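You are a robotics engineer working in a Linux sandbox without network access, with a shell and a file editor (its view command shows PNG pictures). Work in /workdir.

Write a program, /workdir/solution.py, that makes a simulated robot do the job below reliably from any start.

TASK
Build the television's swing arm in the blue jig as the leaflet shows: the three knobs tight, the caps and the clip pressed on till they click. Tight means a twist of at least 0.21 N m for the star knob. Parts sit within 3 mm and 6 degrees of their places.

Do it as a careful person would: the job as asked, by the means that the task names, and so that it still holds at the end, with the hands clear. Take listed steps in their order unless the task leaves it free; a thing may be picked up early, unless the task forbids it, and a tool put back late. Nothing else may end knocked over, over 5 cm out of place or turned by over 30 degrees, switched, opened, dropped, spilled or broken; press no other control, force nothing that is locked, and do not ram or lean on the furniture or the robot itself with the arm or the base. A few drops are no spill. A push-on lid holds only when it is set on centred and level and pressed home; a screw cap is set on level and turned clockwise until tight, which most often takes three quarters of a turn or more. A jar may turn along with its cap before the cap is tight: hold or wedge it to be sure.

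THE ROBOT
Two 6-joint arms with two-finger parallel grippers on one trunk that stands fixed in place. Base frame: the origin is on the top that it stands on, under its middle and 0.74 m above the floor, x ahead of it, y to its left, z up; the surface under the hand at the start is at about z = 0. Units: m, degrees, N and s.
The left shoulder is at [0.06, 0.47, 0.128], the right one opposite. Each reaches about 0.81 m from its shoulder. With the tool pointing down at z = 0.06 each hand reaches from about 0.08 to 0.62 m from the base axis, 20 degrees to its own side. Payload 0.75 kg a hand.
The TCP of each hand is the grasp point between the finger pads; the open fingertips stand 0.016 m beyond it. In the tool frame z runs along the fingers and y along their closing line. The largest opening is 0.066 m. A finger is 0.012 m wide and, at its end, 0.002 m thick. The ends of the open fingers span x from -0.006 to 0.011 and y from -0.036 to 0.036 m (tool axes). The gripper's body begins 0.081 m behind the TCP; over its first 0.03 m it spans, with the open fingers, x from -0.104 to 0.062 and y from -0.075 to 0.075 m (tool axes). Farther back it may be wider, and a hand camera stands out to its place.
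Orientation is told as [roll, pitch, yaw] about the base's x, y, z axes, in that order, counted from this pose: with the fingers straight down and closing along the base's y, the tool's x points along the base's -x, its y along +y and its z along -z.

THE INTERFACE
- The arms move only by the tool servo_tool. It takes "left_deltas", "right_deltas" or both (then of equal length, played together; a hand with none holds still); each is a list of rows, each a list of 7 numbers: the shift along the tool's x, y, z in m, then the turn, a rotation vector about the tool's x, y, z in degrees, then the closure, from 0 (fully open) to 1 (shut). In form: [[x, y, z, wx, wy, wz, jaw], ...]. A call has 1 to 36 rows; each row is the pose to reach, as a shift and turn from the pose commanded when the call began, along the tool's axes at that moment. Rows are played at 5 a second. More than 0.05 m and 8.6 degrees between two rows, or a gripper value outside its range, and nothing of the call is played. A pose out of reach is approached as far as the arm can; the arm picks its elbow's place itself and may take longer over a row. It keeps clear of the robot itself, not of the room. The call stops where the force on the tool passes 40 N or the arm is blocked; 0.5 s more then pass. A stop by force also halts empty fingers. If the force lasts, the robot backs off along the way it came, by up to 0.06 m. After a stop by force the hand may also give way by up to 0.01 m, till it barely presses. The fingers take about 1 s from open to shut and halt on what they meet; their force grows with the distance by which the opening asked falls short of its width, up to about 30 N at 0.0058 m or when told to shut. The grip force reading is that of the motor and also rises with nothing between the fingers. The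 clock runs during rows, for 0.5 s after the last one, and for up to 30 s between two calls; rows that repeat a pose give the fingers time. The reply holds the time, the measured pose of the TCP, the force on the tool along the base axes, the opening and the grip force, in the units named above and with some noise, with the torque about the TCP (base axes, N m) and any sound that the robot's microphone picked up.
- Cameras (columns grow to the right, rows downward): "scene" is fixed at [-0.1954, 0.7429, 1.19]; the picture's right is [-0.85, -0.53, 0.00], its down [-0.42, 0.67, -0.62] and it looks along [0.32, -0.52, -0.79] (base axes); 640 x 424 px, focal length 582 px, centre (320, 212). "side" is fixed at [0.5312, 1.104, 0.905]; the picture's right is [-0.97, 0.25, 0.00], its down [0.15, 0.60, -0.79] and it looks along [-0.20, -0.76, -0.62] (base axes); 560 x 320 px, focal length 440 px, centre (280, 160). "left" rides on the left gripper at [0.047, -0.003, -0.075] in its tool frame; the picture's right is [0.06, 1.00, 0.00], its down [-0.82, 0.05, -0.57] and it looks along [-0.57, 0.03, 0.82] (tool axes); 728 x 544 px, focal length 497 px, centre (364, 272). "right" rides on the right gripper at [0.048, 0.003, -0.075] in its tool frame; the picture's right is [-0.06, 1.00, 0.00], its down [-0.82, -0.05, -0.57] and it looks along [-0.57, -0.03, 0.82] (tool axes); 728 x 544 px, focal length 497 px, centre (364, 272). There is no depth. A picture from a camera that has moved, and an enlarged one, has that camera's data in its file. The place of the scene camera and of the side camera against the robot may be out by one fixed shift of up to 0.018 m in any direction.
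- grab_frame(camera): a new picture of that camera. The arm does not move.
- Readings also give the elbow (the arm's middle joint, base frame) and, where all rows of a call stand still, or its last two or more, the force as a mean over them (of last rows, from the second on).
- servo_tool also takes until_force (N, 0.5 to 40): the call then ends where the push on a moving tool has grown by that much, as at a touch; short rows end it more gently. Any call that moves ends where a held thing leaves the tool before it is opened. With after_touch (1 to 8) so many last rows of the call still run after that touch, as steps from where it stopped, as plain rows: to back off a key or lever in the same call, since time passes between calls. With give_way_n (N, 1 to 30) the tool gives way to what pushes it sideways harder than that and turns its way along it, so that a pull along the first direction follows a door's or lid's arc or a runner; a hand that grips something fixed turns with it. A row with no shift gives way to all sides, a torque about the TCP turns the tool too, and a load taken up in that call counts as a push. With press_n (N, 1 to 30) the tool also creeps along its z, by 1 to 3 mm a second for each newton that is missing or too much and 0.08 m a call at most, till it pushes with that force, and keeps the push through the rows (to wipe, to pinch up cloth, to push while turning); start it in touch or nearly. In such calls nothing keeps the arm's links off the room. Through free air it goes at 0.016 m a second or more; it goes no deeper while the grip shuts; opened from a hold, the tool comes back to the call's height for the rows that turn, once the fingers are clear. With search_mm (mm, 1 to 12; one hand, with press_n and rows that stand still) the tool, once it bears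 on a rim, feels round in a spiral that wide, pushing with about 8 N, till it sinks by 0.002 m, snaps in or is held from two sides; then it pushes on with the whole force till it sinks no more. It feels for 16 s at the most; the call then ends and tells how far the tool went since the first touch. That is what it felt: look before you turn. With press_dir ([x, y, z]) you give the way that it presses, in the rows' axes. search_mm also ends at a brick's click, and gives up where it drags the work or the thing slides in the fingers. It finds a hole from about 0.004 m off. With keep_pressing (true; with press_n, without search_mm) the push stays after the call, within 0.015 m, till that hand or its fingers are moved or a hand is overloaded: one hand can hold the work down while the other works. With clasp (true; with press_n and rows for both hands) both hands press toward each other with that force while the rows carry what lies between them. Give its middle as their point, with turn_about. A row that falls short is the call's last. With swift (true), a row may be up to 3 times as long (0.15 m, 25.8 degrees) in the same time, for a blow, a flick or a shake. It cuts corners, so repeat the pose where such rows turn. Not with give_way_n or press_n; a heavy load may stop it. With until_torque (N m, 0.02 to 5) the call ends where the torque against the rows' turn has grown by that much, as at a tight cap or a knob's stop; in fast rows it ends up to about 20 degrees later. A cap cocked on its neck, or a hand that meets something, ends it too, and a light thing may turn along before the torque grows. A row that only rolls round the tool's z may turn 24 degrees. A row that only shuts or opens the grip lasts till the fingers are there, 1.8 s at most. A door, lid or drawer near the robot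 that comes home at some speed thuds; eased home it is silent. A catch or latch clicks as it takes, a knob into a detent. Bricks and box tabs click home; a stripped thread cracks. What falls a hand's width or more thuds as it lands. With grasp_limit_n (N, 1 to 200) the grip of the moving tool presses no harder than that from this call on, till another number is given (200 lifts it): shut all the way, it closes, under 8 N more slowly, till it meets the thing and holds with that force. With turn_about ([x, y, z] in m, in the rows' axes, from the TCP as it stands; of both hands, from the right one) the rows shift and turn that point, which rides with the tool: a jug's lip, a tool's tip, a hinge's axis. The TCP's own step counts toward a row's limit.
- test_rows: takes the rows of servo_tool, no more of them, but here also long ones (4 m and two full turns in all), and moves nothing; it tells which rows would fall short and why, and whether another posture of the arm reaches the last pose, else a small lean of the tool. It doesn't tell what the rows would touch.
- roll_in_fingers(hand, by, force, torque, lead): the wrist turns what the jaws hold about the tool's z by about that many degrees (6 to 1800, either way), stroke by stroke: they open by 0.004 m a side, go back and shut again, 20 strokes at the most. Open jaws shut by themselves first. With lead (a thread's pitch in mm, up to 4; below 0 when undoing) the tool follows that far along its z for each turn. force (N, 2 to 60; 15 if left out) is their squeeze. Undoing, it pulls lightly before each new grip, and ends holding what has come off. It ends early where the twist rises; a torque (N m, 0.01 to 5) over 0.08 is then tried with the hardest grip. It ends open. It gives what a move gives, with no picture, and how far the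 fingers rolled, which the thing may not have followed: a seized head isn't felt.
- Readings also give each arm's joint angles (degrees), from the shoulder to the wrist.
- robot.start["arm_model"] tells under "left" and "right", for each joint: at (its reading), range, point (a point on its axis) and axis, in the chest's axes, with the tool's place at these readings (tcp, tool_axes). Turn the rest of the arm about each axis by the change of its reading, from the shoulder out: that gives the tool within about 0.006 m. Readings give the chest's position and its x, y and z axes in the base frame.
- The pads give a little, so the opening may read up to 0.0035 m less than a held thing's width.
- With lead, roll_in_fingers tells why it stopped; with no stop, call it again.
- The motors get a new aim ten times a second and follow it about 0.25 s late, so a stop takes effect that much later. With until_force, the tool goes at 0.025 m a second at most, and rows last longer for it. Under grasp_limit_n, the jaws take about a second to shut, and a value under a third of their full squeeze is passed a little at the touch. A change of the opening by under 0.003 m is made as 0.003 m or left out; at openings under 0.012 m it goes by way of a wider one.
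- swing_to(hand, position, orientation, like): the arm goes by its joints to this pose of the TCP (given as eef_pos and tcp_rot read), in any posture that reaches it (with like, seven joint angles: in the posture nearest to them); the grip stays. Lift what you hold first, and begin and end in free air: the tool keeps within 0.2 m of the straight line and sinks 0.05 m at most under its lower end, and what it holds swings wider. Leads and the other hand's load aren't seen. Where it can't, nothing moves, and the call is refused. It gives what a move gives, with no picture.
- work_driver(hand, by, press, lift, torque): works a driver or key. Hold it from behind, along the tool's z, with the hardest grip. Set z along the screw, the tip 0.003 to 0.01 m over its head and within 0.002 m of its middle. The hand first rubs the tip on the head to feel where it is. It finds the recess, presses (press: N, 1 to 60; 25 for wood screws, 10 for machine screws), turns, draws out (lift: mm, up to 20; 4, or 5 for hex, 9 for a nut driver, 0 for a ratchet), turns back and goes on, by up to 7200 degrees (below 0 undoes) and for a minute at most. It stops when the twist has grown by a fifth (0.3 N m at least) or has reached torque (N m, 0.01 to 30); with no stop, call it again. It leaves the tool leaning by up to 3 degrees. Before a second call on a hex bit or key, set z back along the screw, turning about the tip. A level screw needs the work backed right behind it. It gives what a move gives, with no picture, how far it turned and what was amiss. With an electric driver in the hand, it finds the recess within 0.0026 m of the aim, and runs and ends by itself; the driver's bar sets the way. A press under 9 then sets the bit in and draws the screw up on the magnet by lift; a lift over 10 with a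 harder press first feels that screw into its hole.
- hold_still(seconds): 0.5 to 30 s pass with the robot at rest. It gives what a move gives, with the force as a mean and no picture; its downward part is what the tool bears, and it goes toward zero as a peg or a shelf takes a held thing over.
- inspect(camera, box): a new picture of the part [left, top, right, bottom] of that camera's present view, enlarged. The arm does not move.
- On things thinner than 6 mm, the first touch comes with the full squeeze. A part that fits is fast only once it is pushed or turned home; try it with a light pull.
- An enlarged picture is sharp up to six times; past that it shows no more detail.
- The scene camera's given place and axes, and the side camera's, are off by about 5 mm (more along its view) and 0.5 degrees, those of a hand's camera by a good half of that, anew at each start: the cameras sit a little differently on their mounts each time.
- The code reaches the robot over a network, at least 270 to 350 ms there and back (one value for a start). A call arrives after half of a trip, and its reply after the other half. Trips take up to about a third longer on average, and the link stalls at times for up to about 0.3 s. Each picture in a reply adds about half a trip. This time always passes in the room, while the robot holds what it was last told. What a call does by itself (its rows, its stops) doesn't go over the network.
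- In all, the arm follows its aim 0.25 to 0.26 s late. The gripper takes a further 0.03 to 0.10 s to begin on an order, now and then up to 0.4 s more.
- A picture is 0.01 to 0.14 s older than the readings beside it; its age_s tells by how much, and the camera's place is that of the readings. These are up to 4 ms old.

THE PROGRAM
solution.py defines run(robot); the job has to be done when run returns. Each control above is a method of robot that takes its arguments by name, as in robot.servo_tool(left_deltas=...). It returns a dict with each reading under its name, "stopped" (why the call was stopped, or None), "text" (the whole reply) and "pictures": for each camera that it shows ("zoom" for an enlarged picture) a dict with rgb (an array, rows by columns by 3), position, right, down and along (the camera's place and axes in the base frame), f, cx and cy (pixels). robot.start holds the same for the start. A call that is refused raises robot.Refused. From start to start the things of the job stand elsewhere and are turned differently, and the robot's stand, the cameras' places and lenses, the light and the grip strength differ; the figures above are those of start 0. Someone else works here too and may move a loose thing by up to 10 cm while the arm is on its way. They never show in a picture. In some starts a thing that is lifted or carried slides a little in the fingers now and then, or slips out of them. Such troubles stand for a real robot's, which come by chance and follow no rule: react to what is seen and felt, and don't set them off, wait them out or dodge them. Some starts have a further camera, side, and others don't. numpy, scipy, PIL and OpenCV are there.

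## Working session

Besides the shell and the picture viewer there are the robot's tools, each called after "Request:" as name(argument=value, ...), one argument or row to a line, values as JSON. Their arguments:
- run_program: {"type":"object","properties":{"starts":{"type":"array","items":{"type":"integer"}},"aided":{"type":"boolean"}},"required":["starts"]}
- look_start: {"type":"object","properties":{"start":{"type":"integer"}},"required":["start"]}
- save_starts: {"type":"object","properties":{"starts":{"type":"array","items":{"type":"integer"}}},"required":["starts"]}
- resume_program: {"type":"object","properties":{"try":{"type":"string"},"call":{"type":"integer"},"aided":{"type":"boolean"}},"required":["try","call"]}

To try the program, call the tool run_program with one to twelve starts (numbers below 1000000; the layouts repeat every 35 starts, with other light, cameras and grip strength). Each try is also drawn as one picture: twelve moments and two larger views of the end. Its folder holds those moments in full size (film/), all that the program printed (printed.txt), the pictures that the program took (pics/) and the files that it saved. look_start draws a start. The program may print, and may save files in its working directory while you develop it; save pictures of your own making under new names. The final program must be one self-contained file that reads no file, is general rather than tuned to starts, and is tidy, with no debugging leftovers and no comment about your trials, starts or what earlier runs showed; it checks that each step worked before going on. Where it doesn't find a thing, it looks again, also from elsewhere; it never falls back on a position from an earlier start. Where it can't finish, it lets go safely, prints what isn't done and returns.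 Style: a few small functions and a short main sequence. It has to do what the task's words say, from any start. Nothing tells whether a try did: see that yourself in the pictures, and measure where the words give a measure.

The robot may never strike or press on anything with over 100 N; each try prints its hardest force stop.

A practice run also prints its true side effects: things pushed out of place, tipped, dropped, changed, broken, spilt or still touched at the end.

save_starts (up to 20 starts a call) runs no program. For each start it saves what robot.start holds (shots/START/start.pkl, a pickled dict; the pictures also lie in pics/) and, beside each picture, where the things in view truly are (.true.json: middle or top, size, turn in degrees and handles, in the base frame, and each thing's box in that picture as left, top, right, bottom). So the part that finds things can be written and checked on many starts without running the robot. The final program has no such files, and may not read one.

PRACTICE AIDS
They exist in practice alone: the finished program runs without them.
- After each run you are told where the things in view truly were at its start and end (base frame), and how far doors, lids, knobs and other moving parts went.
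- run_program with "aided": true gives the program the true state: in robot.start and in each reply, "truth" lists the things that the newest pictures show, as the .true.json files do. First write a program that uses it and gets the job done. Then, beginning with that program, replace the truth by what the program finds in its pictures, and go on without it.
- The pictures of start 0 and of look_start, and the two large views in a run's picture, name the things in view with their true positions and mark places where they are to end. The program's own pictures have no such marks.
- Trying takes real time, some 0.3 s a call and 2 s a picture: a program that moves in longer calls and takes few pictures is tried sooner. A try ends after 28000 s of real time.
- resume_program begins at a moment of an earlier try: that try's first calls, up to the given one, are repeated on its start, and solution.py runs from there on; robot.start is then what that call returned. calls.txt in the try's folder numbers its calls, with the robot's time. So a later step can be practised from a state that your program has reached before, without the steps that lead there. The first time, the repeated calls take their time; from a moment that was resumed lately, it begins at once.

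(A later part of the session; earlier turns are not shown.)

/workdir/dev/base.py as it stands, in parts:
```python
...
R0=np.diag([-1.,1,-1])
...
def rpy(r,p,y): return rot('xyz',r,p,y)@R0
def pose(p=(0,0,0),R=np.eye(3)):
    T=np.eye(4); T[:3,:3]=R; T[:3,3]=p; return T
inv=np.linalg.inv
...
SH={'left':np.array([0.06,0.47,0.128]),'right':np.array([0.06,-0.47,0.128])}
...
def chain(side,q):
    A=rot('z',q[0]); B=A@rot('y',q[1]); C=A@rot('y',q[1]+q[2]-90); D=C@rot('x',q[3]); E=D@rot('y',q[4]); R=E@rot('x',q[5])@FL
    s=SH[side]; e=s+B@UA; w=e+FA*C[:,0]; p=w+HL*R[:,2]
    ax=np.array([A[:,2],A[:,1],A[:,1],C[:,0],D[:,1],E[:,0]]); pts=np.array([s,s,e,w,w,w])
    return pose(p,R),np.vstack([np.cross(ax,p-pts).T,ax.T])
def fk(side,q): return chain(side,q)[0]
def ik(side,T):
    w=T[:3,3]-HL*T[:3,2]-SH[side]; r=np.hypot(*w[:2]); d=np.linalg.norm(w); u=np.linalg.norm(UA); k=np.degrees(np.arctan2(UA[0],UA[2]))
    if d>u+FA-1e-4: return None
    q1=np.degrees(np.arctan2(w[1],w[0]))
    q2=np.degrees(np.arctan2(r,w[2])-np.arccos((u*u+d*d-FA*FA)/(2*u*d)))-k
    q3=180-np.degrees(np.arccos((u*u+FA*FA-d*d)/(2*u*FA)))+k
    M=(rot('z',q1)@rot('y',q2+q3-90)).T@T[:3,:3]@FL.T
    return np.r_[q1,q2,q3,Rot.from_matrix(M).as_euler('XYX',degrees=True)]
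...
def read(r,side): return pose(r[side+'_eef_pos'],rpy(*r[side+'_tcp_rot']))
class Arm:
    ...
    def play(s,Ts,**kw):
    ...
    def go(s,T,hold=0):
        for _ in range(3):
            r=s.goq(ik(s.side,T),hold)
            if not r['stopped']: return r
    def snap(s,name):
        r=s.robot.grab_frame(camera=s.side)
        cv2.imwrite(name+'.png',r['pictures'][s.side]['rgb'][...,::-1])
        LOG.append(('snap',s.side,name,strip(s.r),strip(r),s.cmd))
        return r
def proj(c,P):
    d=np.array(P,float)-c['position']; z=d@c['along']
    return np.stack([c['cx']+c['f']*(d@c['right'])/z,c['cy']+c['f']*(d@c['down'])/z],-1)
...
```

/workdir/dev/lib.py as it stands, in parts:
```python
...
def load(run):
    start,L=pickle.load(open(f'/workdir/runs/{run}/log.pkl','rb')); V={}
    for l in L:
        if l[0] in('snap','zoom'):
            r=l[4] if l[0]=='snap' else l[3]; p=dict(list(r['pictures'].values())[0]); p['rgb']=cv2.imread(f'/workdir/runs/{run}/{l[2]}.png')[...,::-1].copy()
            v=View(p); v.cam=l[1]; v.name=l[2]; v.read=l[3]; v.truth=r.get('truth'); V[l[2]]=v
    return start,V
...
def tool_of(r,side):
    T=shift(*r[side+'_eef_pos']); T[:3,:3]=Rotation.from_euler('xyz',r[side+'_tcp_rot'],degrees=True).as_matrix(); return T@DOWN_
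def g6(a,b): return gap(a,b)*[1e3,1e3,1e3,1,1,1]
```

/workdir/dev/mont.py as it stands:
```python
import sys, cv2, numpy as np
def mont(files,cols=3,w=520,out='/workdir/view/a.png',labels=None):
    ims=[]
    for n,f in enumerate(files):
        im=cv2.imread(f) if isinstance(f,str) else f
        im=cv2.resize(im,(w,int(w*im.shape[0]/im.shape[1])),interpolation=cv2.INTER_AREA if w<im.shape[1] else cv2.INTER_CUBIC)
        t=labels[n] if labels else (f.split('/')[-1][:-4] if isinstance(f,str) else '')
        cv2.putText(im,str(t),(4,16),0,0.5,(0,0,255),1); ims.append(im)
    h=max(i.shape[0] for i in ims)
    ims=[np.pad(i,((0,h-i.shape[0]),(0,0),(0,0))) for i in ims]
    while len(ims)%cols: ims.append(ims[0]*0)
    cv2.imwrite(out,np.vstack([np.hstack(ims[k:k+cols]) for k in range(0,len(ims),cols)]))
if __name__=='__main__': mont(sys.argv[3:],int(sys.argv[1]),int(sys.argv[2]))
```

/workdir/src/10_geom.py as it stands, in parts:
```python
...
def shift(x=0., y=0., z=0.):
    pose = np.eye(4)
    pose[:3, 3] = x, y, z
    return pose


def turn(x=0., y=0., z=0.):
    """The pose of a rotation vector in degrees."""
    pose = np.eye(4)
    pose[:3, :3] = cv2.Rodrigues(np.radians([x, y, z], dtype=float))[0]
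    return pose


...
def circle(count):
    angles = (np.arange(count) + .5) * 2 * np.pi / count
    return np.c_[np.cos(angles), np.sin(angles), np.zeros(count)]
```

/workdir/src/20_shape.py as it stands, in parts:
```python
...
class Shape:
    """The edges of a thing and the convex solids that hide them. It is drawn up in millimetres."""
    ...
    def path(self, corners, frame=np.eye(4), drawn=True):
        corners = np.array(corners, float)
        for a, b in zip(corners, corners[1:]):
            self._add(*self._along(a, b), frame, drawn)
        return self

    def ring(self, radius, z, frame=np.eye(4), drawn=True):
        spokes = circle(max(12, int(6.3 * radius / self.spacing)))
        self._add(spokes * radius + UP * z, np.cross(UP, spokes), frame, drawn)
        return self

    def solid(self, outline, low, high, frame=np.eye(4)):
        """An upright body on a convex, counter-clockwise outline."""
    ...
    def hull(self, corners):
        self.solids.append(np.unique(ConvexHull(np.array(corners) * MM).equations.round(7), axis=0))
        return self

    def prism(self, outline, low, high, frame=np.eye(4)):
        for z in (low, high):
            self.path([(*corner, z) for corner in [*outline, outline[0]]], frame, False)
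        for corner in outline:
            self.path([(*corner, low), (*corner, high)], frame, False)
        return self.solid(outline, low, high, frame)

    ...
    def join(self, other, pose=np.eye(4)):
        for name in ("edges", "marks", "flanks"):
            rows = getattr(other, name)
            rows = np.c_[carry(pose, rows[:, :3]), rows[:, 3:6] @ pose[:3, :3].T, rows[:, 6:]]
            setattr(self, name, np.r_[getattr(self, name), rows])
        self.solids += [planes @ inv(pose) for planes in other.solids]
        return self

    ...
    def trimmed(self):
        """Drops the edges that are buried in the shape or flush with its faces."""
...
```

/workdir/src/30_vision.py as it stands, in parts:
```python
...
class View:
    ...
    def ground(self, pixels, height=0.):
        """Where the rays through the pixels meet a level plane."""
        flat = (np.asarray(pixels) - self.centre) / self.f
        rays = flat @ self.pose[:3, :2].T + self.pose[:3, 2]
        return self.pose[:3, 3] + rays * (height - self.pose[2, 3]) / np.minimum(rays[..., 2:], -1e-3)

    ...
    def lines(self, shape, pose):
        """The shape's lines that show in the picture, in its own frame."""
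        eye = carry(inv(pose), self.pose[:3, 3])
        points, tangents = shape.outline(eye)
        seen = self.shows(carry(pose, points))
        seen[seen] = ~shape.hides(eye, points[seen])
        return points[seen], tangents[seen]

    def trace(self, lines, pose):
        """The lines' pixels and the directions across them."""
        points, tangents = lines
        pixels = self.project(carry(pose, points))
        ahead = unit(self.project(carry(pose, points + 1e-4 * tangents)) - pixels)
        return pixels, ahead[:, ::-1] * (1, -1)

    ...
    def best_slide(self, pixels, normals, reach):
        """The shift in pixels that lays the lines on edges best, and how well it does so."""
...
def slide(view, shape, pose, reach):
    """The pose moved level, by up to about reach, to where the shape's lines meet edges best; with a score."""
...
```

```bash
cd /workdir && cat > src/25_parts.py <<'EOF'
# ---------------------------------------------------------------- the things
# A part's origin lies on the face that it sits on, with z up as it is built in.

SIDEWAYS = turn(z=90) @ turn(x=90)
WASHER, FLANGE, LINK, POST = 4, 3, 22, 48.5
FIRST_SEAT = at(z=33, yaw=-14)
NEXT_SEAT = {"long arm": at(140, 0, LINK, 40), "short arm": at(110, 0, LINK, -76)}
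STUDS, STUD_GAP, TAB = at(47, 0, LINK), 19, 5
SHEET, SHEET_MIDDLE = 3, at(16.5, 0, 8)
CLIP_SEAT = at(70, 0, LINK)


def with_post(shape, seat):
    return shape.rod(5.9, 0, 27.5, seat).rod(3.8, 27.5, POST - .5, seat)


def jig_shape():
    shape = Shape(3).box(-64.6, 325, -82.9, 56.4, 0, 11.3).box(-64.6, -49.6, -47.5, 47.5, 11.3, 81)
    shape.box(-49.6, -45, -38, 38, 14, 78).box(-45, 0, -17.7, 17.7, 11.3, 33).rod(17.7, 11.3, 33)
    for x in (-30, 310.6):
        for y in (-69.7, 47.1):
            shape.rod(4.3, 11.3, 14.1, at(x, y))
    frame = FIRST_SEAT
    for link, out in (("long arm", 118.3), ("short arm", 88.4), ("swivel head", 27.2)):
        frame = frame @ at(z=WASHER + FLANGE)
        shape.box(-4.75, 4.75, -18.8, 18.8, 11.3 - frame[2, 3] / MM, 0, frame @ at(out))
        for side in (0, 180):
            horn = [(12.9, 0), (18.8, 0), (18.8, 11.2), (16, 11.2), (12.9, 6.2)]
            shape.prism(horn, -4.75, 4.75, frame @ at(out, yaw=side) @ SIDEWAYS)
        frame = frame @ NEXT_SEAT.get(link, np.eye(4))
    return with_post(shape, FIRST_SEAT).trimmed()


def link_shape(length):
    shape = Shape(2.5).rod(16.9, 0, LINK).rod(16.9, 0, LINK, at(length)).box(0, length, -11.7, 11.7, 0, LINK)
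    return with_post(shape.ring(9.05, LINK), at(length, z=LINK)).trimmed()


def head_shape():
    shape = Shape().rod(16.95, 0, LINK).box(0, 40, -11.7, 11.7, 0, LINK).box(37, 58, -27.8, 27.8, 0, LINK - .5)
    for y in (STUD_GAP, -STUD_GAP):
        shape.rod(3.9, -.5, 16, STUDS @ at(y=y))
    return shape.ring(9.15, LINK).trimmed()


def knob_shape():
    shape = Shape(1.5).solid(circle(12) * 15, 4, 15).ring(6.2, 17).ring(4.2, 17)
    angles = np.linspace(0, 2 * np.pi, 61)
    radii = 15.5 + 1.2 * np.cos(6 * angles)
    for z in (4, 15):
        shape.path(np.c_[radii * np.cos(angles), radii * np.sin(angles), z + 0 * angles])
    return shape


def plate_shape():
    shape = Shape(2.5).box(-SHEET / 2, SHEET / 2, -57, 57, -48, 48, SHEET_MIDDLE).box(-8, 15, -28, 28, 0, TAB)
    for side in (1, -1):
        for end in (1, -1):
            shape.ring(4.4, TAB * (end > 0), at(y=side * STUD_GAP))
            for face in (1, -1):
                shape.ring(2.1, face * SHEET / 2, SHEET_MIDDLE @ at(0, 37.5 * side, 37.5 * end) @ SIDEWAYS)
    return shape.trimmed()


def clip_shape():
    shape = Shape(1.5).box(-7.6, 7.6, -15.4, 15.4, 0, 2.9).box(-7.6, 7.6, -8.8, 8.8, 11, 13.9)
    for side in (0, 180):
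        shape.box(-7.6, 7.6, 12.6, 15.4, -13.5, 0, at(yaw=side)).box(-7.6, 7.6, 5.7, 8.8, 2.9, 11, at(yaw=side))
    return shape.trimmed()


def rack_shape():
    shape = Shape(3).box(-40, 16, -60, 60, 0, 5.8)
    return shape.box(2, 6.8, -60, 60, 5.8, 22.7).box(-6.8, -2, -60, 60, 5.8, 22.7).trimmed()


def leaflet_shape():
    shape = Shape(5).box(0, 3, -210, 210, 0, 297, at(z=3) @ turn(y=31))
    return shape.solid([(0, -210), (160, -210), (160, 210), (0, 210)], 0, 2)


def finger_shape(width, margin=0.):
    """The fingers in the tool's frame, as the hand's camera sees them."""
    shape = Shape(1.5)
    for side in (1, -1):
        corners = np.array([(14.4, 17.8, -19.7), (7.5, 1.6, 16.3), (7.5, 0, 16.3), (-2.4, 0, 16.3), (-24.7, 6.2, -43.7),
                            (-36, 9, -75), (-36, 43, -75), (25, 43, -75), (25, 9, -75)])
        knuckle = np.array([(x, y, z) for x, z in ((15, -28), (24, -35), (26, -48), (15, -80)) for y in (4, 60)])
        corners, knuckle = ((points + (0, width / 2 / MM, 0)) * (1, side, 1) for points in (corners, knuckle))
        shape.path(corners[:5]).path(corners[[2, 3, 2, 3]])
        for points in (corners, knuckle):
            shape.hull(np.concatenate([points + margin * step for step in np.r_[np.eye(3), -np.eye(3)]]))
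    return shape


SHAPES = {
    "jig": jig_shape(), "rack": rack_shape(), "leaflet": leaflet_shape(),
    "board": Shape(3).box(-94.8, 94.8, -55.9, 55.9, 0, 7.6),
    "long arm": link_shape(140), "short arm": link_shape(110), "swivel head": head_shape(),
    "nylon washer": Shape(1.5).rod(16, 0, WASHER).ring(6.3, WASHER),
    "steel washer": Shape(1.5).rod(15, 0, WASHER).ring(4.35, WASHER),
    "bush": Shape(1.5).rod(14, 0, 2.8).rod(8.73, 2.8, 22.8).ring(6.2, 22.8).trimmed(),
    "knob": knob_shape(), "plate": plate_shape(), "cap": Shape(1.2).rod(7.3, 0, 12.8), "clip": clip_shape(),
}


EOF
cat > dev/e1.py <<'EOF'
from lib import *
import base
NM={'long arm':('long arm',-70),'short arm':('short arm',-55),'swivel head':('swivel head',-20.5),'flanged bush':('bush',0),'nylon washer':('nylon washer',0),'steel washer':('steel washer',0),'star knob':('knob',0)}
def truth_things(truth):
    return [(NM[t['name']][0],at(t['centre'][0]*1e3,t['centre'][1]*1e3,t['foot_top_z'][0]*1e3,t['yaw'])@at(NM[t['name']][1])) for t in truth if t['name'] in NM]
out={}
for runs,J,Lf in((['007_start7','008_start7'],at(288.2,205.5,0,-90),at(505,59,0,1)),(['007_start3'],at(338,60,0,-84),at(560,-100,0,0))):
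  world=None
  for run in runs:
    start,V=load(run)
    if world is None:
        world=Shape()
        for n,T in truth_things(start['truth']): world.join(SHAPES[n],T)
        Z={c:[v for k,v in V.items() if k.startswith('z_'+c)] for c in('scene','side')}
        for c,vs in Z.items():
            P,_=slide(vs[4],world,np.eye(4),.04); P,sc=fit(vs,world,P,(9,9,9,.5,.5,.5),(8,6,4,3,2,1,1)); print(c,sc)
            for v in vs: v.pose=inv(P)@v.pose
        zs=Z['scene']+Z['side']
        for n,T,v in(('jig',J,Z['scene'][2]),('leaflet',Lf,Z['scene'][3])):
            T=max((slide(v,SHAPES[n],T@at(yaw=y),.06) for y in range(-8,9)),key=lambda x:x[1])[0]
            T,sc=fit(zs,SHAPES[n],T,(9,9,.1,.01,.01,3) if n=='jig' else(9,9,2,.01,2,3),(12,8,6,4,3,2,1,1)); print(n,g6(np.eye(4),T),sc)
            if sc>.4: world.join(SHAPES[n],T)
    F=finger_shape(.066); FM=finger_shape(.066,.7)
    for side in('left','right'):
        vs=[v for k,v in V.items() if v.cam==side and k[0]!='f']
        if run[2]=='7':
            import copy
            v=copy.copy(vs[0]); v.tone=np.mean([x.tone for x in vs],0); v.pose=inv(tool_of(v.read,side))@v.pose
            P,sc=max((fit([v],F,np.eye(4),(4,4,4,.3,.3,.3),(14,10,8,6,4,3,2,1),start=at(x,y,z)) for x in(-2,2) for y in(-2,2) for z in(-3,3)),key=lambda x:x[1]); X=inv(v.pose)@P; print('eye',g6(np.eye(4),P),sc)
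            out[runs[0],side]=dict(X=X,P=P,rows=[])
        o=out[runs[0],side]
        for v in vs:
            tool=v.pose@o['X']; v.screens=[(FM,tool)]; v0=v.pose.copy(); rd=tool@inv(o['P'])
            c=v.ground((364,200)); Wd=Shape().join(world,shift(*-c)); best=[]
            for y in(-3,0,3):
                T=shift(*c)@at(yaw=y); ln=v.lines(Wd,T)
                if len(ln[0])<100: continue
                st,sc=v.best_slide(*v.trace(ln,T),70); T2=v.pose@turn(-np.degrees(st[1]/v.f),np.degrees(st[0]/v.f))@inv(v.pose)@T
                best.append(fit([v],Wd,T2,(15,15,15,3,3,3),(12,10,8,6,5,4,3,2,1)))
            if not best: continue
            T,sc=max(best,key=lambda x:x[1]); true=shift(*c)@inv(T)@tool
            o['rows'].append((v.name,sc,rd,true,v.read)); del v.ridges
    del V
pickle.dump(out,open('err.pkl','wb'))
for k,o in out.items(): print(k,np.round(sorted(r[1] for r in o['rows']),2)[::4])
EOF
cd dev && time python3 e1.py
```

```text
scene 0.6978361514343951
side 0.7548431241380761
jig [288.3201 205.6112   0.0155  -0.0002   0.0008 -90.0083] 0.7637047098418378
leaflet [502.4425  60.0378   5.1159  -0.0024   0.8597   0.7539] 0.8149212098611693
eye [-3.0275 -3.1678  0.356   0.327  -0.3905  0.2316] 0.9832406401580531
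eye [ 0.6909 -0.3931  5.1407 -0.0319 -0.0424  0.3166] 0.9898304040277404
scene 0.6856341421787777
side 0.6828760173562798
jig [337.7777   4.9247  -0.0225   0.001    0.0027 -89.9088] 0.6237318414432709
leaflet [ 552.0167 -133.5264    7.4652    0.005     0.2551    0.147 ] 0.5396540634428141
eye [-0.5299  0.5451  4.7843  0.2388 -0.0506 -0.0234] 0.9860998009713237
eye [ 1.6715  0.4719  0.8391 -0.2048 -0.2503 -0.2647] 0.9874782832934017
('007_start7', 'left') [0.44 0.58 0.59 0.6  0.6  0.61 0.62 0.62 0.63 0.64 0.64 0.66 0.67 0.69 0.71]
('007_start7', 'right') [0.57 0.69 0.7  0.71 0.72 0.72 0.73 0.73 0.74 0.74 0.75 0.76 0.77]
('007_start3', 'left') [0.46 0.61 0.64 0.67 0.69 0.7  0.71 0.72 0.75]
('007_start3', 'right') [0.57 0.62 0.65 0.65 0.68 0.69 0.7  0.72 0.74]
real	0m58.113s
user	1m49.696s
sys	0m1.520s
```

```bash
cd /workdir/dev && cat > e2.py <<'EOF'
from lib import *
import base
np.set_printoptions(precision=2)
out=pickle.load(open('err.pkl','rb'))
def grav(q):
    # moments (per joint) of unit weights at elbow, wrist and hand
    T,J=base.chain('left',q); z=T[:3,2]
    f=lambda back: -(J[:3].T+np.cross(J[3:].T,-z*back))[:,2]
    return f(.2),f(.1)
for (run,side),o in out.items():
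    R=[r for r in o['rows'] if r[1]>.55]; E=[];Js=[];Q=[];D=[];G=[]
    for n,sc,rd,true,r in R:
        q=base.ik(side,tool_of(r,side)); J=base.chain(side,q)[1].copy(); J[:3]*=1e3*np.pi/180
        e=g6(rd,true); E.append(e); Js.append(J); Q.append(q); D.append(np.linalg.solve(J,e)); G.append(grav(q)[1])
    E,D,Q,G=map(np.array,(E,D,Q,G))
    print(run,side,'E',E.mean(0),E.std(0),'\n  dq',D.mean(0),D.std(0))
    if run=='007_start7' and side=='left':
        for i in np.argsort(G[:,1])[::3]: print('     ',R[i][0][:8].ljust(8),Q[i].round(0),D[i],E[i].round(1),G[i,1:5])
EOF
python3 e2.py
```

```text
007_start7 left E [ 2.97  8.47 -1.72  1.74  2.91 -1.72] [2.34 4.   2.14 1.41 0.99 0.46] 
  dq [ 1.64  1.52 -1.7  -0.98  3.84  3.46] [0.83 0.9  1.43 0.51 0.92 0.93]
      left23   [  2. -42. 126.   2.  97.  49.] [ 0.47  2.4  -1.29 -1.02  2.51  2.03] [-1.  -2.5  1.  -1.2  3.6 -1.6] [ 0.14  0.3  -0.   -0.  ]
      h_short_ [-68. -18. 119.   0.  79. 139.] [ 4.7   0.94 -0.9  -2.02  3.64  6.61] [10.1 12.7  0.4  2.7  3.2 -1.5] [0.26 0.29 0.   0.  ]
      left17   [-57. -19. 107.   4.  86. -12.] [ 2.55  0.73 -0.24 -1.2   2.7   4.35] [ 2.6 11.  -3.4  2.5  2.6 -1.6] [ 0.27  0.31 -0.01  0.01]
      left05   [-54.  -4.  95. -12.  96. -29.] [ 1.66  0.97 -0.91 -0.59  3.64  3.34] [ 2.2  9.6  1.   1.8  2.6 -2.3] [ 0.33  0.29  0.02 -0.01]
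      left34   [-35.  -2. 108.  -1.  76.   9.] [ 1.57  1.27 -1.11 -0.84  2.99  3.42] [-0.1  7.6 -1.5  1.   3.1 -1.6] [ 0.33  0.29  0.   -0.  ]
      h_long_a [-18.  -2. 102.   0.  80. 137.] [ 1.64  3.35 -3.   -1.46  4.25  3.6 ] [ 2.7  4.2 -4.8  0.1  4.8 -1.7] [ 0.35  0.3  -0.    0.  ]
      left02   [-55.  -1. 100.  -0.  82. -17.] [ 1.64  0.87 -0.64 -0.72  3.14  3.34] [ 1.9 10.2 -1.7  2.3  2.6 -1.6] [ 0.35  0.29  0.   -0.  ]
      h_post_2 [ -54.    4.  105.    0.   71. -133.] [ 1.52  1.96 -2.34 -0.45  4.5   3.07] [ 4.4  7.7 -0.8  3.1  2.8 -1.4] [ 0.36  0.28 -0.    0.  ]
      left08   [-67.   1.  94.  -0.  84. -46.] [ 1.51  0.5  -0.2  -0.55  3.1   3.19] [ 3.5 11.6 -2.3  2.9  1.8 -1.6] [0.37 0.3  0.   0.  ]
      left10   [-46.   5.  83.  -1.  94.   3.] [ 1.75  1.43 -1.58 -1.07  3.79  3.51] [ 1.9  9.3 -0.9  1.8  3.4 -1.8] [ 0.38  0.3   0.   -0.  ]
      h_televi [-37.   8.  93.  -0.  82.  -0.] [ 1.89  1.68 -2.02 -1.46  3.97  3.79] [ 1.6  8.6 -0.7  0.9  3.8 -1.6] [ 0.39  0.29  0.   -0.  ]
      left16   [-50.  13.  78.  -0.  92.  -4.] [ 1.49  1.4  -1.82 -0.94  4.09  3.16] [ 2.   9.4 -0.4  2.1  3.2 -1.7] [ 0.42  0.3   0.   -0.  ]
      left13   [-53.  13.  91.  -0.  58. -18.] [ 1.85  1.   -1.14 -1.79  3.6   4.23] [ 4.2 11.2 -5.1  2.5  2.4 -1.8] [0.45 0.32 0.   0.03]
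      left09   [-40.  17.  64. -15.  92.  65.] [ 1.63  2.25 -2.82 -1.41  4.79  3.11] [ 3.   8.8 -3.4  1.4  3.1 -2.8] [0.45 0.31 0.02 0.01]
      h_swivel [-9. 23. 84.  0. 73.  0.] [ 0.71  1.74 -3.13 -1.35  4.88  2.5 ] [-2.1  1.5  1.8 -0.7  3.7 -1.4] [ 0.46  0.29 -0.   -0.  ]
      left19   [-52.  17.  78.  -4.  70. -30.] [ 1.73  0.86 -1.04 -1.61  3.68  3.89] [ 2.9 11.5 -4.   2.1  2.5 -2.1] [0.47 0.32 0.01 0.02]
      h_swivel [ -7.  29.  74.  -0.  76. 132.] [ 0.37  2.56 -4.63 -0.5   5.75  2.21] [ 0.3  1.5  1.7 -0.   3.7 -1.7] [0.49 0.29 0.   0.  ]
      left11   [-72.  26.  61.  -3.  90. -57.] [ 1.28  0.64 -0.51 -0.62  3.53  3.05] [ 5.5 12.  -3.2  3.2  1.5 -2. ] [0.49 0.3  0.01 0.  ]
      left01   [-54.  40.  31.   6. 110.  -7.] [ 1.33  2.06 -3.18 -0.94  4.54  3.16] [ 2.6 10.8 -3.2  2.4  3.1 -1.7] [ 0.52  0.28 -0.01 -0.  ]
007_start7 right E [-6.34  8.11 -1.66  2.9  -0.84  0.14] [3.74 2.04 1.21 0.48 0.79 0.65] 
  dq [ 0.93 -1.47  2.47  0.77 -4.01  0.93] [0.57 1.19 2.34 0.46 1.27 0.69]
007_start3 left E [-6.08 -5.82  0.53 -3.68  0.3  -1.03] [3.38 2.09 2.24 0.51 1.22 0.52] 
  dq [ 0.13 -1.77  2.41 -2.68 -3.39  1.33] [0.75 0.86 1.81 0.58 1.14 0.93]
007_start3 right E [-1.99  1.76 -0.04  0.92 -1.46  0.06] [2.32 1.57 0.64 0.52 0.4  0.3 ] 
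  dq [ 0.74 -1.05  1.54 -0.77 -2.    0.8 ] [0.53 1.04 1.93 0.48 1.17 0.57]
```

```bash
cd /workdir/dev && cat > e3.py <<'EOF'
from lib import *
import base
np.set_printoptions(precision=2)
out=pickle.load(open('err.pkl','rb'))
def terms(side,q):
    T,J0=base.chain(side,q); J=J0.copy(); J[:3]*=1e3*np.pi/180; z=T[:3,2]
    g=-(J0[:3].T+np.cross(J0[3:].T,-z*.11-T[:3,0]*.012))[:,2]
    r=T[:3,3]-base.SH[side]
    return dict(off=J,base=np.eye(6)[:,:3],sag=(J*g)[:,1:3]*3,wsag=(J*g)[:,3:5]*10,wsign=(J*np.tanh(g/.006))[:,3:5],tilt=np.r_[np.cross(np.eye(3),r).T*17.45,np.eye(3)][:,:2],tool=np.r_[T[:3,:3],np.zeros((3,3))],trot=np.r_[np.zeros((3,3)),T[:3,:3]][:,:2],
       scale=np.r_[np.diag(r*10),np.zeros((3,3))])
for use in(['off','base'],['off','base','sag'],['off','base','sag','tool','trot'],['off','base','sag','wsag','tool','trot'],['off','base','sag','wsag','wsign','tool','trot'],['off','base','sag','wsag','tool','trot','tilt'],['off','base','sag','wsag','tool','trot','scale']):
  print(use)
  for (run,side),o in out.items():
    R=[r for r in o['rows'] if r[1]>.55]
    A=np.array([np.hstack([terms(side,base.ik(side,tool_of(r[4],side)))[k] for k in use]) for r in R]); E=np.array([g6(r[2],r[3]) for r in R])
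    w=np.ones(len(R))[:,None]*np.array([1,1,1,4,4,4])
    for it in range(5):
        M=(A*w[...,None]).reshape(-1,A.shape[2]); x=np.linalg.solve(M.T@M+np.eye(M.shape[1])*.02,M.T@(E*w).ravel()); res=E-A@x
        w=np.array([1,1,1,4,4,4])/np.sqrt(1+((res*[1,1,1,4,4,4])**2).sum(1,keepdims=True)/9)
    print('  ',np.median(abs(res),0)*1.48,x if use[-1]=='trot' and 'wsign' in use or len(use)==2 else '')
EOF
python3 e3.py
```

```text
['off', 'base']
   [1.16 1.13 0.92 0.28 0.42 0.14] [ 0.17  0.37 -0.18 -0.9   3.41  1.93 10.7   2.56 -0.13]
   [1.06 0.63 0.64 0.15 0.51 0.06] [ -0.24   0.2    0.01   0.7   -3.33  -0.33 -11.38  -1.91   0.68]
   [2.1  0.79 1.85 0.22 0.66 0.14] [  0.92   0.07  -0.57  -2.66  -2.25   2.12 -10.2    3.21  -2.13]
   [1.24 0.55 0.42 0.18 0.74 0.13] [ 0.39 -0.09  0.06 -0.76 -1.62  0.43 -4.97 -2.21 -0.24]
['off', 'base', 'sag']
   [1.14 1.07 0.91 0.29 0.4  0.13] 
   [1.06 0.57 0.61 0.17 0.5  0.06] 
   [1.97 0.77 1.68 0.24 0.66 0.14] 
   [1.17 0.43 0.51 0.16 0.72 0.13] 
['off', 'base', 'sag', 'tool', 'trot']
   [0.79 0.65 0.86 0.18 0.18 0.11] 
   [0.83 0.51 0.59 0.13 0.19 0.07] 
   [1.75 0.92 1.49 0.27 0.45 0.18] 
   [0.54 0.63 0.4  0.1  0.18 0.13] 
['off', 'base', 'sag', 'wsag', 'tool', 'trot']
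   [0.78 0.61 0.81 0.17 0.16 0.11] 
   [0.8  0.48 0.63 0.13 0.21 0.06] 
   [1.76 0.9  1.41 0.27 0.44 0.18] 
   [0.52 0.63 0.38 0.12 0.19 0.13] 
['off', 'base', 'sag', 'wsag', 'wsign', 'tool', 'trot']
   [0.77 0.66 0.81 0.17 0.16 0.1 ] [ 0.2   0.35 -0.51 -0.87  3.62  1.96 12.1   1.07 -1.62  0.01  0.43 -0.1  -0.57 -0.02  0.05  1.76 -0.28 -1.71  0.16 -0.36]
   [0.83 0.5  0.63 0.13 0.2  0.06] [ -0.31   0.23  -0.51   0.72  -3.18  -0.4  -10.91  -0.42  -1.03  -0.02   0.69  -0.14  -0.43  -0.02  -0.01   1.47  -0.15  -1.96  -0.14  -0.39]
   [1.71 0.99 1.42 0.26 0.45 0.17] [ 0.84  0.37 -0.66 -2.4  -1.99  2.03 -9.27  1.5  -2.84 -0.21  0.05 -0.28  0.06  0.06 -0.06  1.69 -0.03 -0.62  0.3  -0.33]
   [0.49 0.64 0.39 0.13 0.19 0.13] [ 0.38  0.31 -0.97 -0.83 -1.25  0.42 -4.11 -0.47 -3.2  -0.2   1.07 -0.66 -0.98  0.02  0.03  1.5  -0.76 -3.52 -0.45 -0.45]
['off', 'base', 'sag', 'wsag', 'tool', 'trot', 'tilt']
   [0.73 0.63 0.8  0.18 0.19 0.09] 
   [0.75 0.48 0.56 0.1  0.19 0.06] 
   [1.82 0.89 1.35 0.22 0.46 0.14] 
   [0.52 0.63 0.38 0.12 0.19 0.13] 
['off', 'base', 'sag', 'wsag', 'tool', 'trot', 'scale']
   [0.72 0.69 0.8  0.18 0.17 0.1 ] 
   [0.64 0.42 0.68 0.13 0.2  0.06] 
   [1.69 1.05 1.41 0.29 0.45 0.16] 
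   [0.47 0.47 0.36 0.11 0.19 0.13] 
```

```bash
cd /workdir
python3 - <<'EOF'
s=open('/workdir/src/25_parts.py').read()
s=s.replace("[(14.4, 17.8, -19.7), (7.5, 1.6, 16.3), (7.5, 0, 16.3), (-2.4, 0, 16.3), (-24.7, 6.2, -43.7),","[(16, 17.8, -20.5), (8.9, 1.6, 15.5), (8.9, 0, 15.5), (-1, 0, 15.5), (-22.9, 6.2, -44.5),")
s=s.replace("(-36, 9, -75), (-36, 43, -75), (25, 43, -75), (25, 9, -75)","(-34, 9, -75), (-34, 43, -75), (27, 43, -75), (27, 9, -75)")
open('/workdir/src/25_parts.py','w').write(s)
EOF
cat > solution.py <<'EOF'
import sys; sys.path.insert(0,'/workdir/dev')
from base import *
np.set_printoptions(precision=2)
def run(robot):
    f=open('out.txt','w')
    def P(*a): print(*a,file=f,flush=True)
    A=Arm(robot,'left'); A.cmd[:3,:3]=R0; S='left'
    T=pose([0.46,0.66,0.10],rpy(0,0,0)); A.go(T); q0=ik(S,T)
    def rep(n,q):
        P(n,ik(S,A.T)-q,(A.T[:3,3]-fk(S,q)[:3,3])*1e3,A.F,A.r['stopped'] or '')
    rng=np.random.default_rng(0)
    for name,back,prof in (('all',np.array([.8,2.5,1.2,1,-1.5,1.5]),[1,1,.5,0]),('allslow',np.array([1,2.8,1.5,1.5,-2,2]),[1,1,.6,.3,.1,0]),('wrist',np.array([0,0,0,1.2,-1.5,0]),[1,1,.5,0]),('wristslow',np.array([0,0,0,1.5,-2,0]),[1,1,.6,.3,.1,0])):
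        for k in range(6):
            q=q0+rng.uniform(-.3,.3,6)*(back!=0)
            A.play([fk(S,q-back*s) for s in prof]); rep(name,q)
        q0=q
    c=A.snap('a')['pictures'][S]; A.play([A.cmd]*3); rep('wait',q); P(A.snap('a')['pictures'][S]['position']*1e3-c['position']*1e3)
    for k in range(4): q=q+[0,.4,0,0,0,0]; A.play([fk(S,q)]); rep('q2',q)
    A.jaw=1
    for z in (0.07,0.04,0.025): A.go(pose([0.46,0.66,z],rpy(0,0,0))); q=ik(S,A.cmd); rep('down',q)
    for k in range(9):
        q=q+[0,.7,.1,0,0,0]; A.play([fk(S,q)]*4); rep('press %.1f'%(A.T[2,3]*1e3),q)
        if A.r['stopped'] or A.F[2]>25: break
    A.go(pose([0.46,0.66,0.06],rpy(0,0,0))); A.go(pose([0.46,0.66,0.025],rpy(0,0,0))); q=ik(S,A.cmd); rep('re',q)
    r=A.play([A.cmd]*15,press_n=20); rep('press_n',q); P(r['text'][-400:])
    r=A.play([A.cmd]*3); rep('after',q)
    A.go(pose([0.46,0.66,0.08],rpy(0,0,0))); A.go(pose([0.46,0.66,0.05],rpy(0,0,0))); q=ik(S,A.cmd); rep('re',q)
    r=A.play([A.cmd@pose([0,0,.045])],until_force=5); rep('until',q)
    A.go(pose([0.46,0.66,0.08],rpy(0,0,0))); A.go(pose([0.46,0.66,0.05],rpy(0,0,0))); q=ik(S,A.cmd); rep('re',q)
EOF
```

```text
(no output)
```

Request:
run_program(
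  starts=[7],
  aided=true,
)

```text
start 7: the program ran to its end; ended at 86 s after 51 calls; force stops 0; side effects: none; picture: runs/009_start7/film.png
truly, at the start (base frame, m): nylon washer middle [0.213, -0.214, 0.02], turned 97.0 degrees; flanged bush middle [0.483, -0.358, 0.012], turned -113.0 degrees; long arm middle [0.339, 0.34, 0.035], turned 6.0 degrees; steel washer middle [0.277, -0.207, 0.02], turned 97.0 degrees; nylon washer middle [0.221, -0.278, 0.02], turned 97.0 degrees; flanged bush middle [0.463, -0.04, 0.012], turned 67.0 degrees; short arm middle [0.109, 0.26, 0.035], turned -85.0 degrees; steel washer middle [0.285, -0.27, 0.02], turned 97.0 degrees; nylon washer middle [0.229, -0.341, 0.02], turned 97.0 degrees; flanged bush middle [0.425, -0.131, 0.012], turned -23.0 degrees; swivel head middle [0.535, 0.4, 0.02], turned -56.0 degrees; steel washer middle [0.292, -0.334, 0.02], turned 97.0 degrees; television plate middle [0.425, 0.207, 0.013], turned -94.0 degrees; star knob middle [0.39, -0.07, 0.009], turned 95.0 degrees; star knob middle [0.43, -0.201, 0.009], turned 65.0 degrees; star knob middle [0.096, -0.207, 0.009], turned 138.0 degrees
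truly, at the end (base frame, m): nylon washer middle [0.213, -0.214, 0.02], turned 97.0 degrees; flanged bush middle [0.483, -0.358, 0.012], turned -113.0 degrees; long arm middle [0.339, 0.34, 0.035], turned 6.0 degrees; steel washer middle [0.277, -0.207, 0.02], turned 97.0 degrees; nylon washer middle [0.221, -0.278, 0.02], turned 97.0 degrees; flanged bush middle [0.463, -0.04, 0.012], turned 67.0 degrees; short arm middle [0.109, 0.26, 0.035], turned -85.0 degrees; steel washer middle [0.285, -0.27, 0.02], turned 97.0 degrees; nylon washer middle [0.229, -0.341, 0.02], turned 97.0 degrees; flanged bush middle [0.425, -0.131, 0.012], turned -23.0 degrees; swivel head middle [0.535, 0.4, 0.02], turned -56.0 degrees; steel washer middle [0.292, -0.334, 0.02], turned 97.0 degrees; television plate middle [0.425, 0.207, 0.013], turned -94.0 degrees; star knob middle [0.39, -0.07, 0.009], turned 95.0 degrees; star knob middle [0.43, -0.201, 0.009], turned 65.0 degrees; star knob middle [0.096, -0.207, 0.009], turned 138.0 degrees
STOP stopped in row 1 (left hand): the force on the tool changed by as much as was asked; the commanded pose now lies on the row's line, as far along as the tool got
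```

```bash
cd /workdir && cat runs/009_start7/out.txt
```

```text
all [-0.3  -0.15 -0.33 -0.22  0.61  0.18] [ 0.93 -2.95  2.85] [4.1 1.  5.8] 
all [-0.57 -0.03 -0.43 -0.24  0.87 -0.32] [ 1.46 -5.06  2.39] [-1.5 -2.2  3.7] 
all [-0.35  0.04 -0.55 -0.32  0.55 -0.01] [ 2.33 -3.04  2.43] [2.7 0.9 6.3] 
all [-0.48 -0.2  -0.25 -0.1   0.5  -0.2 ] [ 1.39 -3.85  2.82] [2.7 0.2 5.2] 
all [-0.22  0.16 -0.72 -0.16  0.94  0.12] [ 1.23 -1.85  2.34] [2.8 1.  5.7] 
all [-0.45 -0.06 -0.55 -0.18  0.79 -0.21] [ 1.79 -3.66  3.19] [3.9 0.2 5.4] 
allslow [-0.32 -0.03 -0.49 -0.2   0.66 -0.15] [ 1.56 -2.76  2.7 ] [3.2 1.3 4.7] 
allslow [-0.22 -0.03 -0.36 -0.21  0.36 -0.06] [ 1.56 -1.96  2.  ] [3.1 1.1 5.7] 
allslow [-0.37 -0.08 -0.32 -0.04  0.65 -0.01] [ 0.72 -2.99  2.19] [2.1 1.1 5.1] 
allslow [-0.38 -0.11 -0.45 -0.11  0.7   0.06] [ 1.28 -3.05  3.1 ] [3.2 0.4 6. ] 
allslow [-0.25  0.06 -0.63 -0.22  0.84  0.13] [ 1.3  -2.35  2.64] [1.3 0.2 5.1] 
allslow [-0.4   0.12 -0.51 -0.13  0.62 -0.14] [ 1.84 -3.09  1.64] [3.2 0.5 5.6] 
wrist [-0.23  0.09 -0.19 -0.28  0.79  0.28] [-0.5  -3.25  0.24] [-2.5 -2.4  2.5] 
wrist [-0.21  0.12 -0.22 -0.09  0.86  0.14] [-0.91 -2.56  0.24] [-3.4 -1.4  3.7] 
wrist [-0.18  0.1  -0.22  0.12  0.9  -0.07] [-1.42 -1.81  0.34] [-3.  -0.9  2.3] 
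wrist [-0.18  0.11 -0.26 -0.27  0.94  0.15] [-0.84 -2.91  0.44] [-2.3 -0.8  2.5] 
wrist [-0.14  0.14 -0.18 -0.19  0.78  0.17] [-0.93 -2.39 -0.16] [-2.1 -1.6  2.7] 
wrist [-0.15  0.14 -0.24 -0.31  0.76  0.05] [-0.44 -2.61  0.14] [-0.5 -0.4  4.4] 
wristslow [-0.13  0.16 -0.22 -0.17  1.    0.11] [-1.53 -2.46 -0.06] [-4.  -3.2  1.6] 
wristslow [-0.16  0.13 -0.14 -0.    0.78  0.13] [-1.37 -2.02 -0.26] [-1.1 -1.6  2.9] 
wristslow [-0.19  0.12  0.12 -0.2   0.62  0.27] [-1.64 -3.14 -1.46] [-3.3 -2.5  2.9] 
wristslow [-0.17  0.16  0.13  0.    0.9   0.27] [-2.96 -2.85 -1.86] [-13.4  -6.6  -1.6] 
wristslow [-0.21  0.17  0.01  0.07  0.7   0.19] [-1.71 -2.37 -1.36] [-6.  -2.3  1.1] 
wristslow [-0.17  0.19  0.01 -0.23  0.75  0.09] [-1.6  -3.07 -1.46] [-5.9 -3.3 -0.2] 
wait [-0.17  0.19  0.01 -0.23  0.75  0.09] [-1.6  -3.07 -1.46] [-5.6 -2.8 -0.3] 
[0. 0. 0.]
q2 [-0.16 -0.07  0.04 -0.23  0.35  0.  ] [-0.41 -2.38  0.33] [-6.4 -3.2  0.5] 
q2 [-0.15 -0.29  0.09 -0.28  0.26  0.03] [-0.21 -2.38  1.83] [-2.4 -1.5  4.1] 
q2 [-0.16 -0.04 -0.   -0.19  0.32  0.08] [-0.18 -2.18  0.32] [-5.  -2.6  1.2] 
q2 [-0.2   0.08  0.01 -0.21  0.47  0.04] [-0.64 -2.76 -0.59] [-11.5  -6.2  -1.9] 
down [-0.23 -0.   -0.73 -0.15  1.14  0.13] [ 1.  -2.   3.6] [4.2 0.4 4.9] 
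down [-0.19 -0.13 -0.49 -0.15  0.8   0.18] [ 1.1 -1.6  3.3] [3.6 0.9 4.8] 
down [-0.17 -0.23 -0.32 -0.16  0.72  0.21] [ 0.6 -1.7  3.2] [3.7 0.9 5.4] 
press 21.5 [-0.19 -0.2  -0.18 -0.17  0.42  0.19] [ 0.82 -1.78  2.35] [2.1 1.1 4.9] 
press 15.9 [-0.2  -0.16 -0.3  -0.14  0.46  0.16] [ 1.31 -1.53  2.57] [2.8 0.9 5.3] 
press 15.5 [-0.2  -0.82 -0.37 -0.14  0.4   0.16] [ 3.17 -0.65  7.95] [ 3.7  1.3 11.6] 
press 15.3 [-0.21 -1.56 -0.36 -0.03  0.29  0.1 ] [ 4.8   0.37 13.5 ] [-6.  -2.6 14.8] 
press 15.1 [-0.15 -2.21 -0.51 -0.14  0.33  0.21] [ 6.8   1.52 19.01] [ 2.2 -0.2 21.9] 
press 14.8 [-0.15 -2.88 -0.6  -0.14  0.28  0.21] [ 8.87  2.5  24.39] [-6.9 -2.7 24.1] 
press 14.4 [-0.18 -3.52 -0.7  -0.14  0.23  0.18] [11.2   3.31 29.63] [-0.8  0.2 31. ] 
re [-0.21  0.11 -0.84  0.2   0.87  0.1 ] [ 2.1 -0.1  3. ] [3.5 0.6 5.3] 
press_n [-0.2   1.06  0.33  0.22 -1.7   0.09] [ 2.1  0.  -9.7] [-1.7 -1.  22.6] 
9, 2.9]
right_mean force: [2.0, 1.33, 3.0]
right_moment: [-0.12, 0.24, -0.06]
right_width: 0.066
right_grasp_force: 0.2
right_joint angles: [14.0, -9.5, 0.0, 84.2, 0.2, 105.8, 13.9]
right_elbow: [0.069, -0.4681, 0.4339]
left joints allow a turn about the tool's z of: [150.0, -200.0]
chest position: [0.0001, -0.0, 0.1279]
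chest axes: [[1.0, 0.0, 0.0004], [0.0, 1.0, 0.0005], [-0.0004, -0.0005, 1.0]]
after [-0.2   1.06  0.33  0.22 -1.7   0.09] [ 2.1  0.  -9.7] [-1.5 -1.6 24. ] 
re [-0.19  1.99  1.03  0.2  -2.88  0.11] [  1.2  -0.4 -20.2] [3.7 2.1 5.7] 
until [-0.19  3.26  1.86  0.16 -5.07  0.13] [  1.5  -0.4 -33.8] [2.5 1.6 6.3] stopped in row 1 (left hand): the force on the tool changed by as much as was asked; the commanded pose now lies on the row's line, as far along as the tool got
re [ 0.01 -0.57 -0.67  0.01  0.57  0.2 ] [2.3 1.2 7.6] [3.  1.2 4.8] 
```

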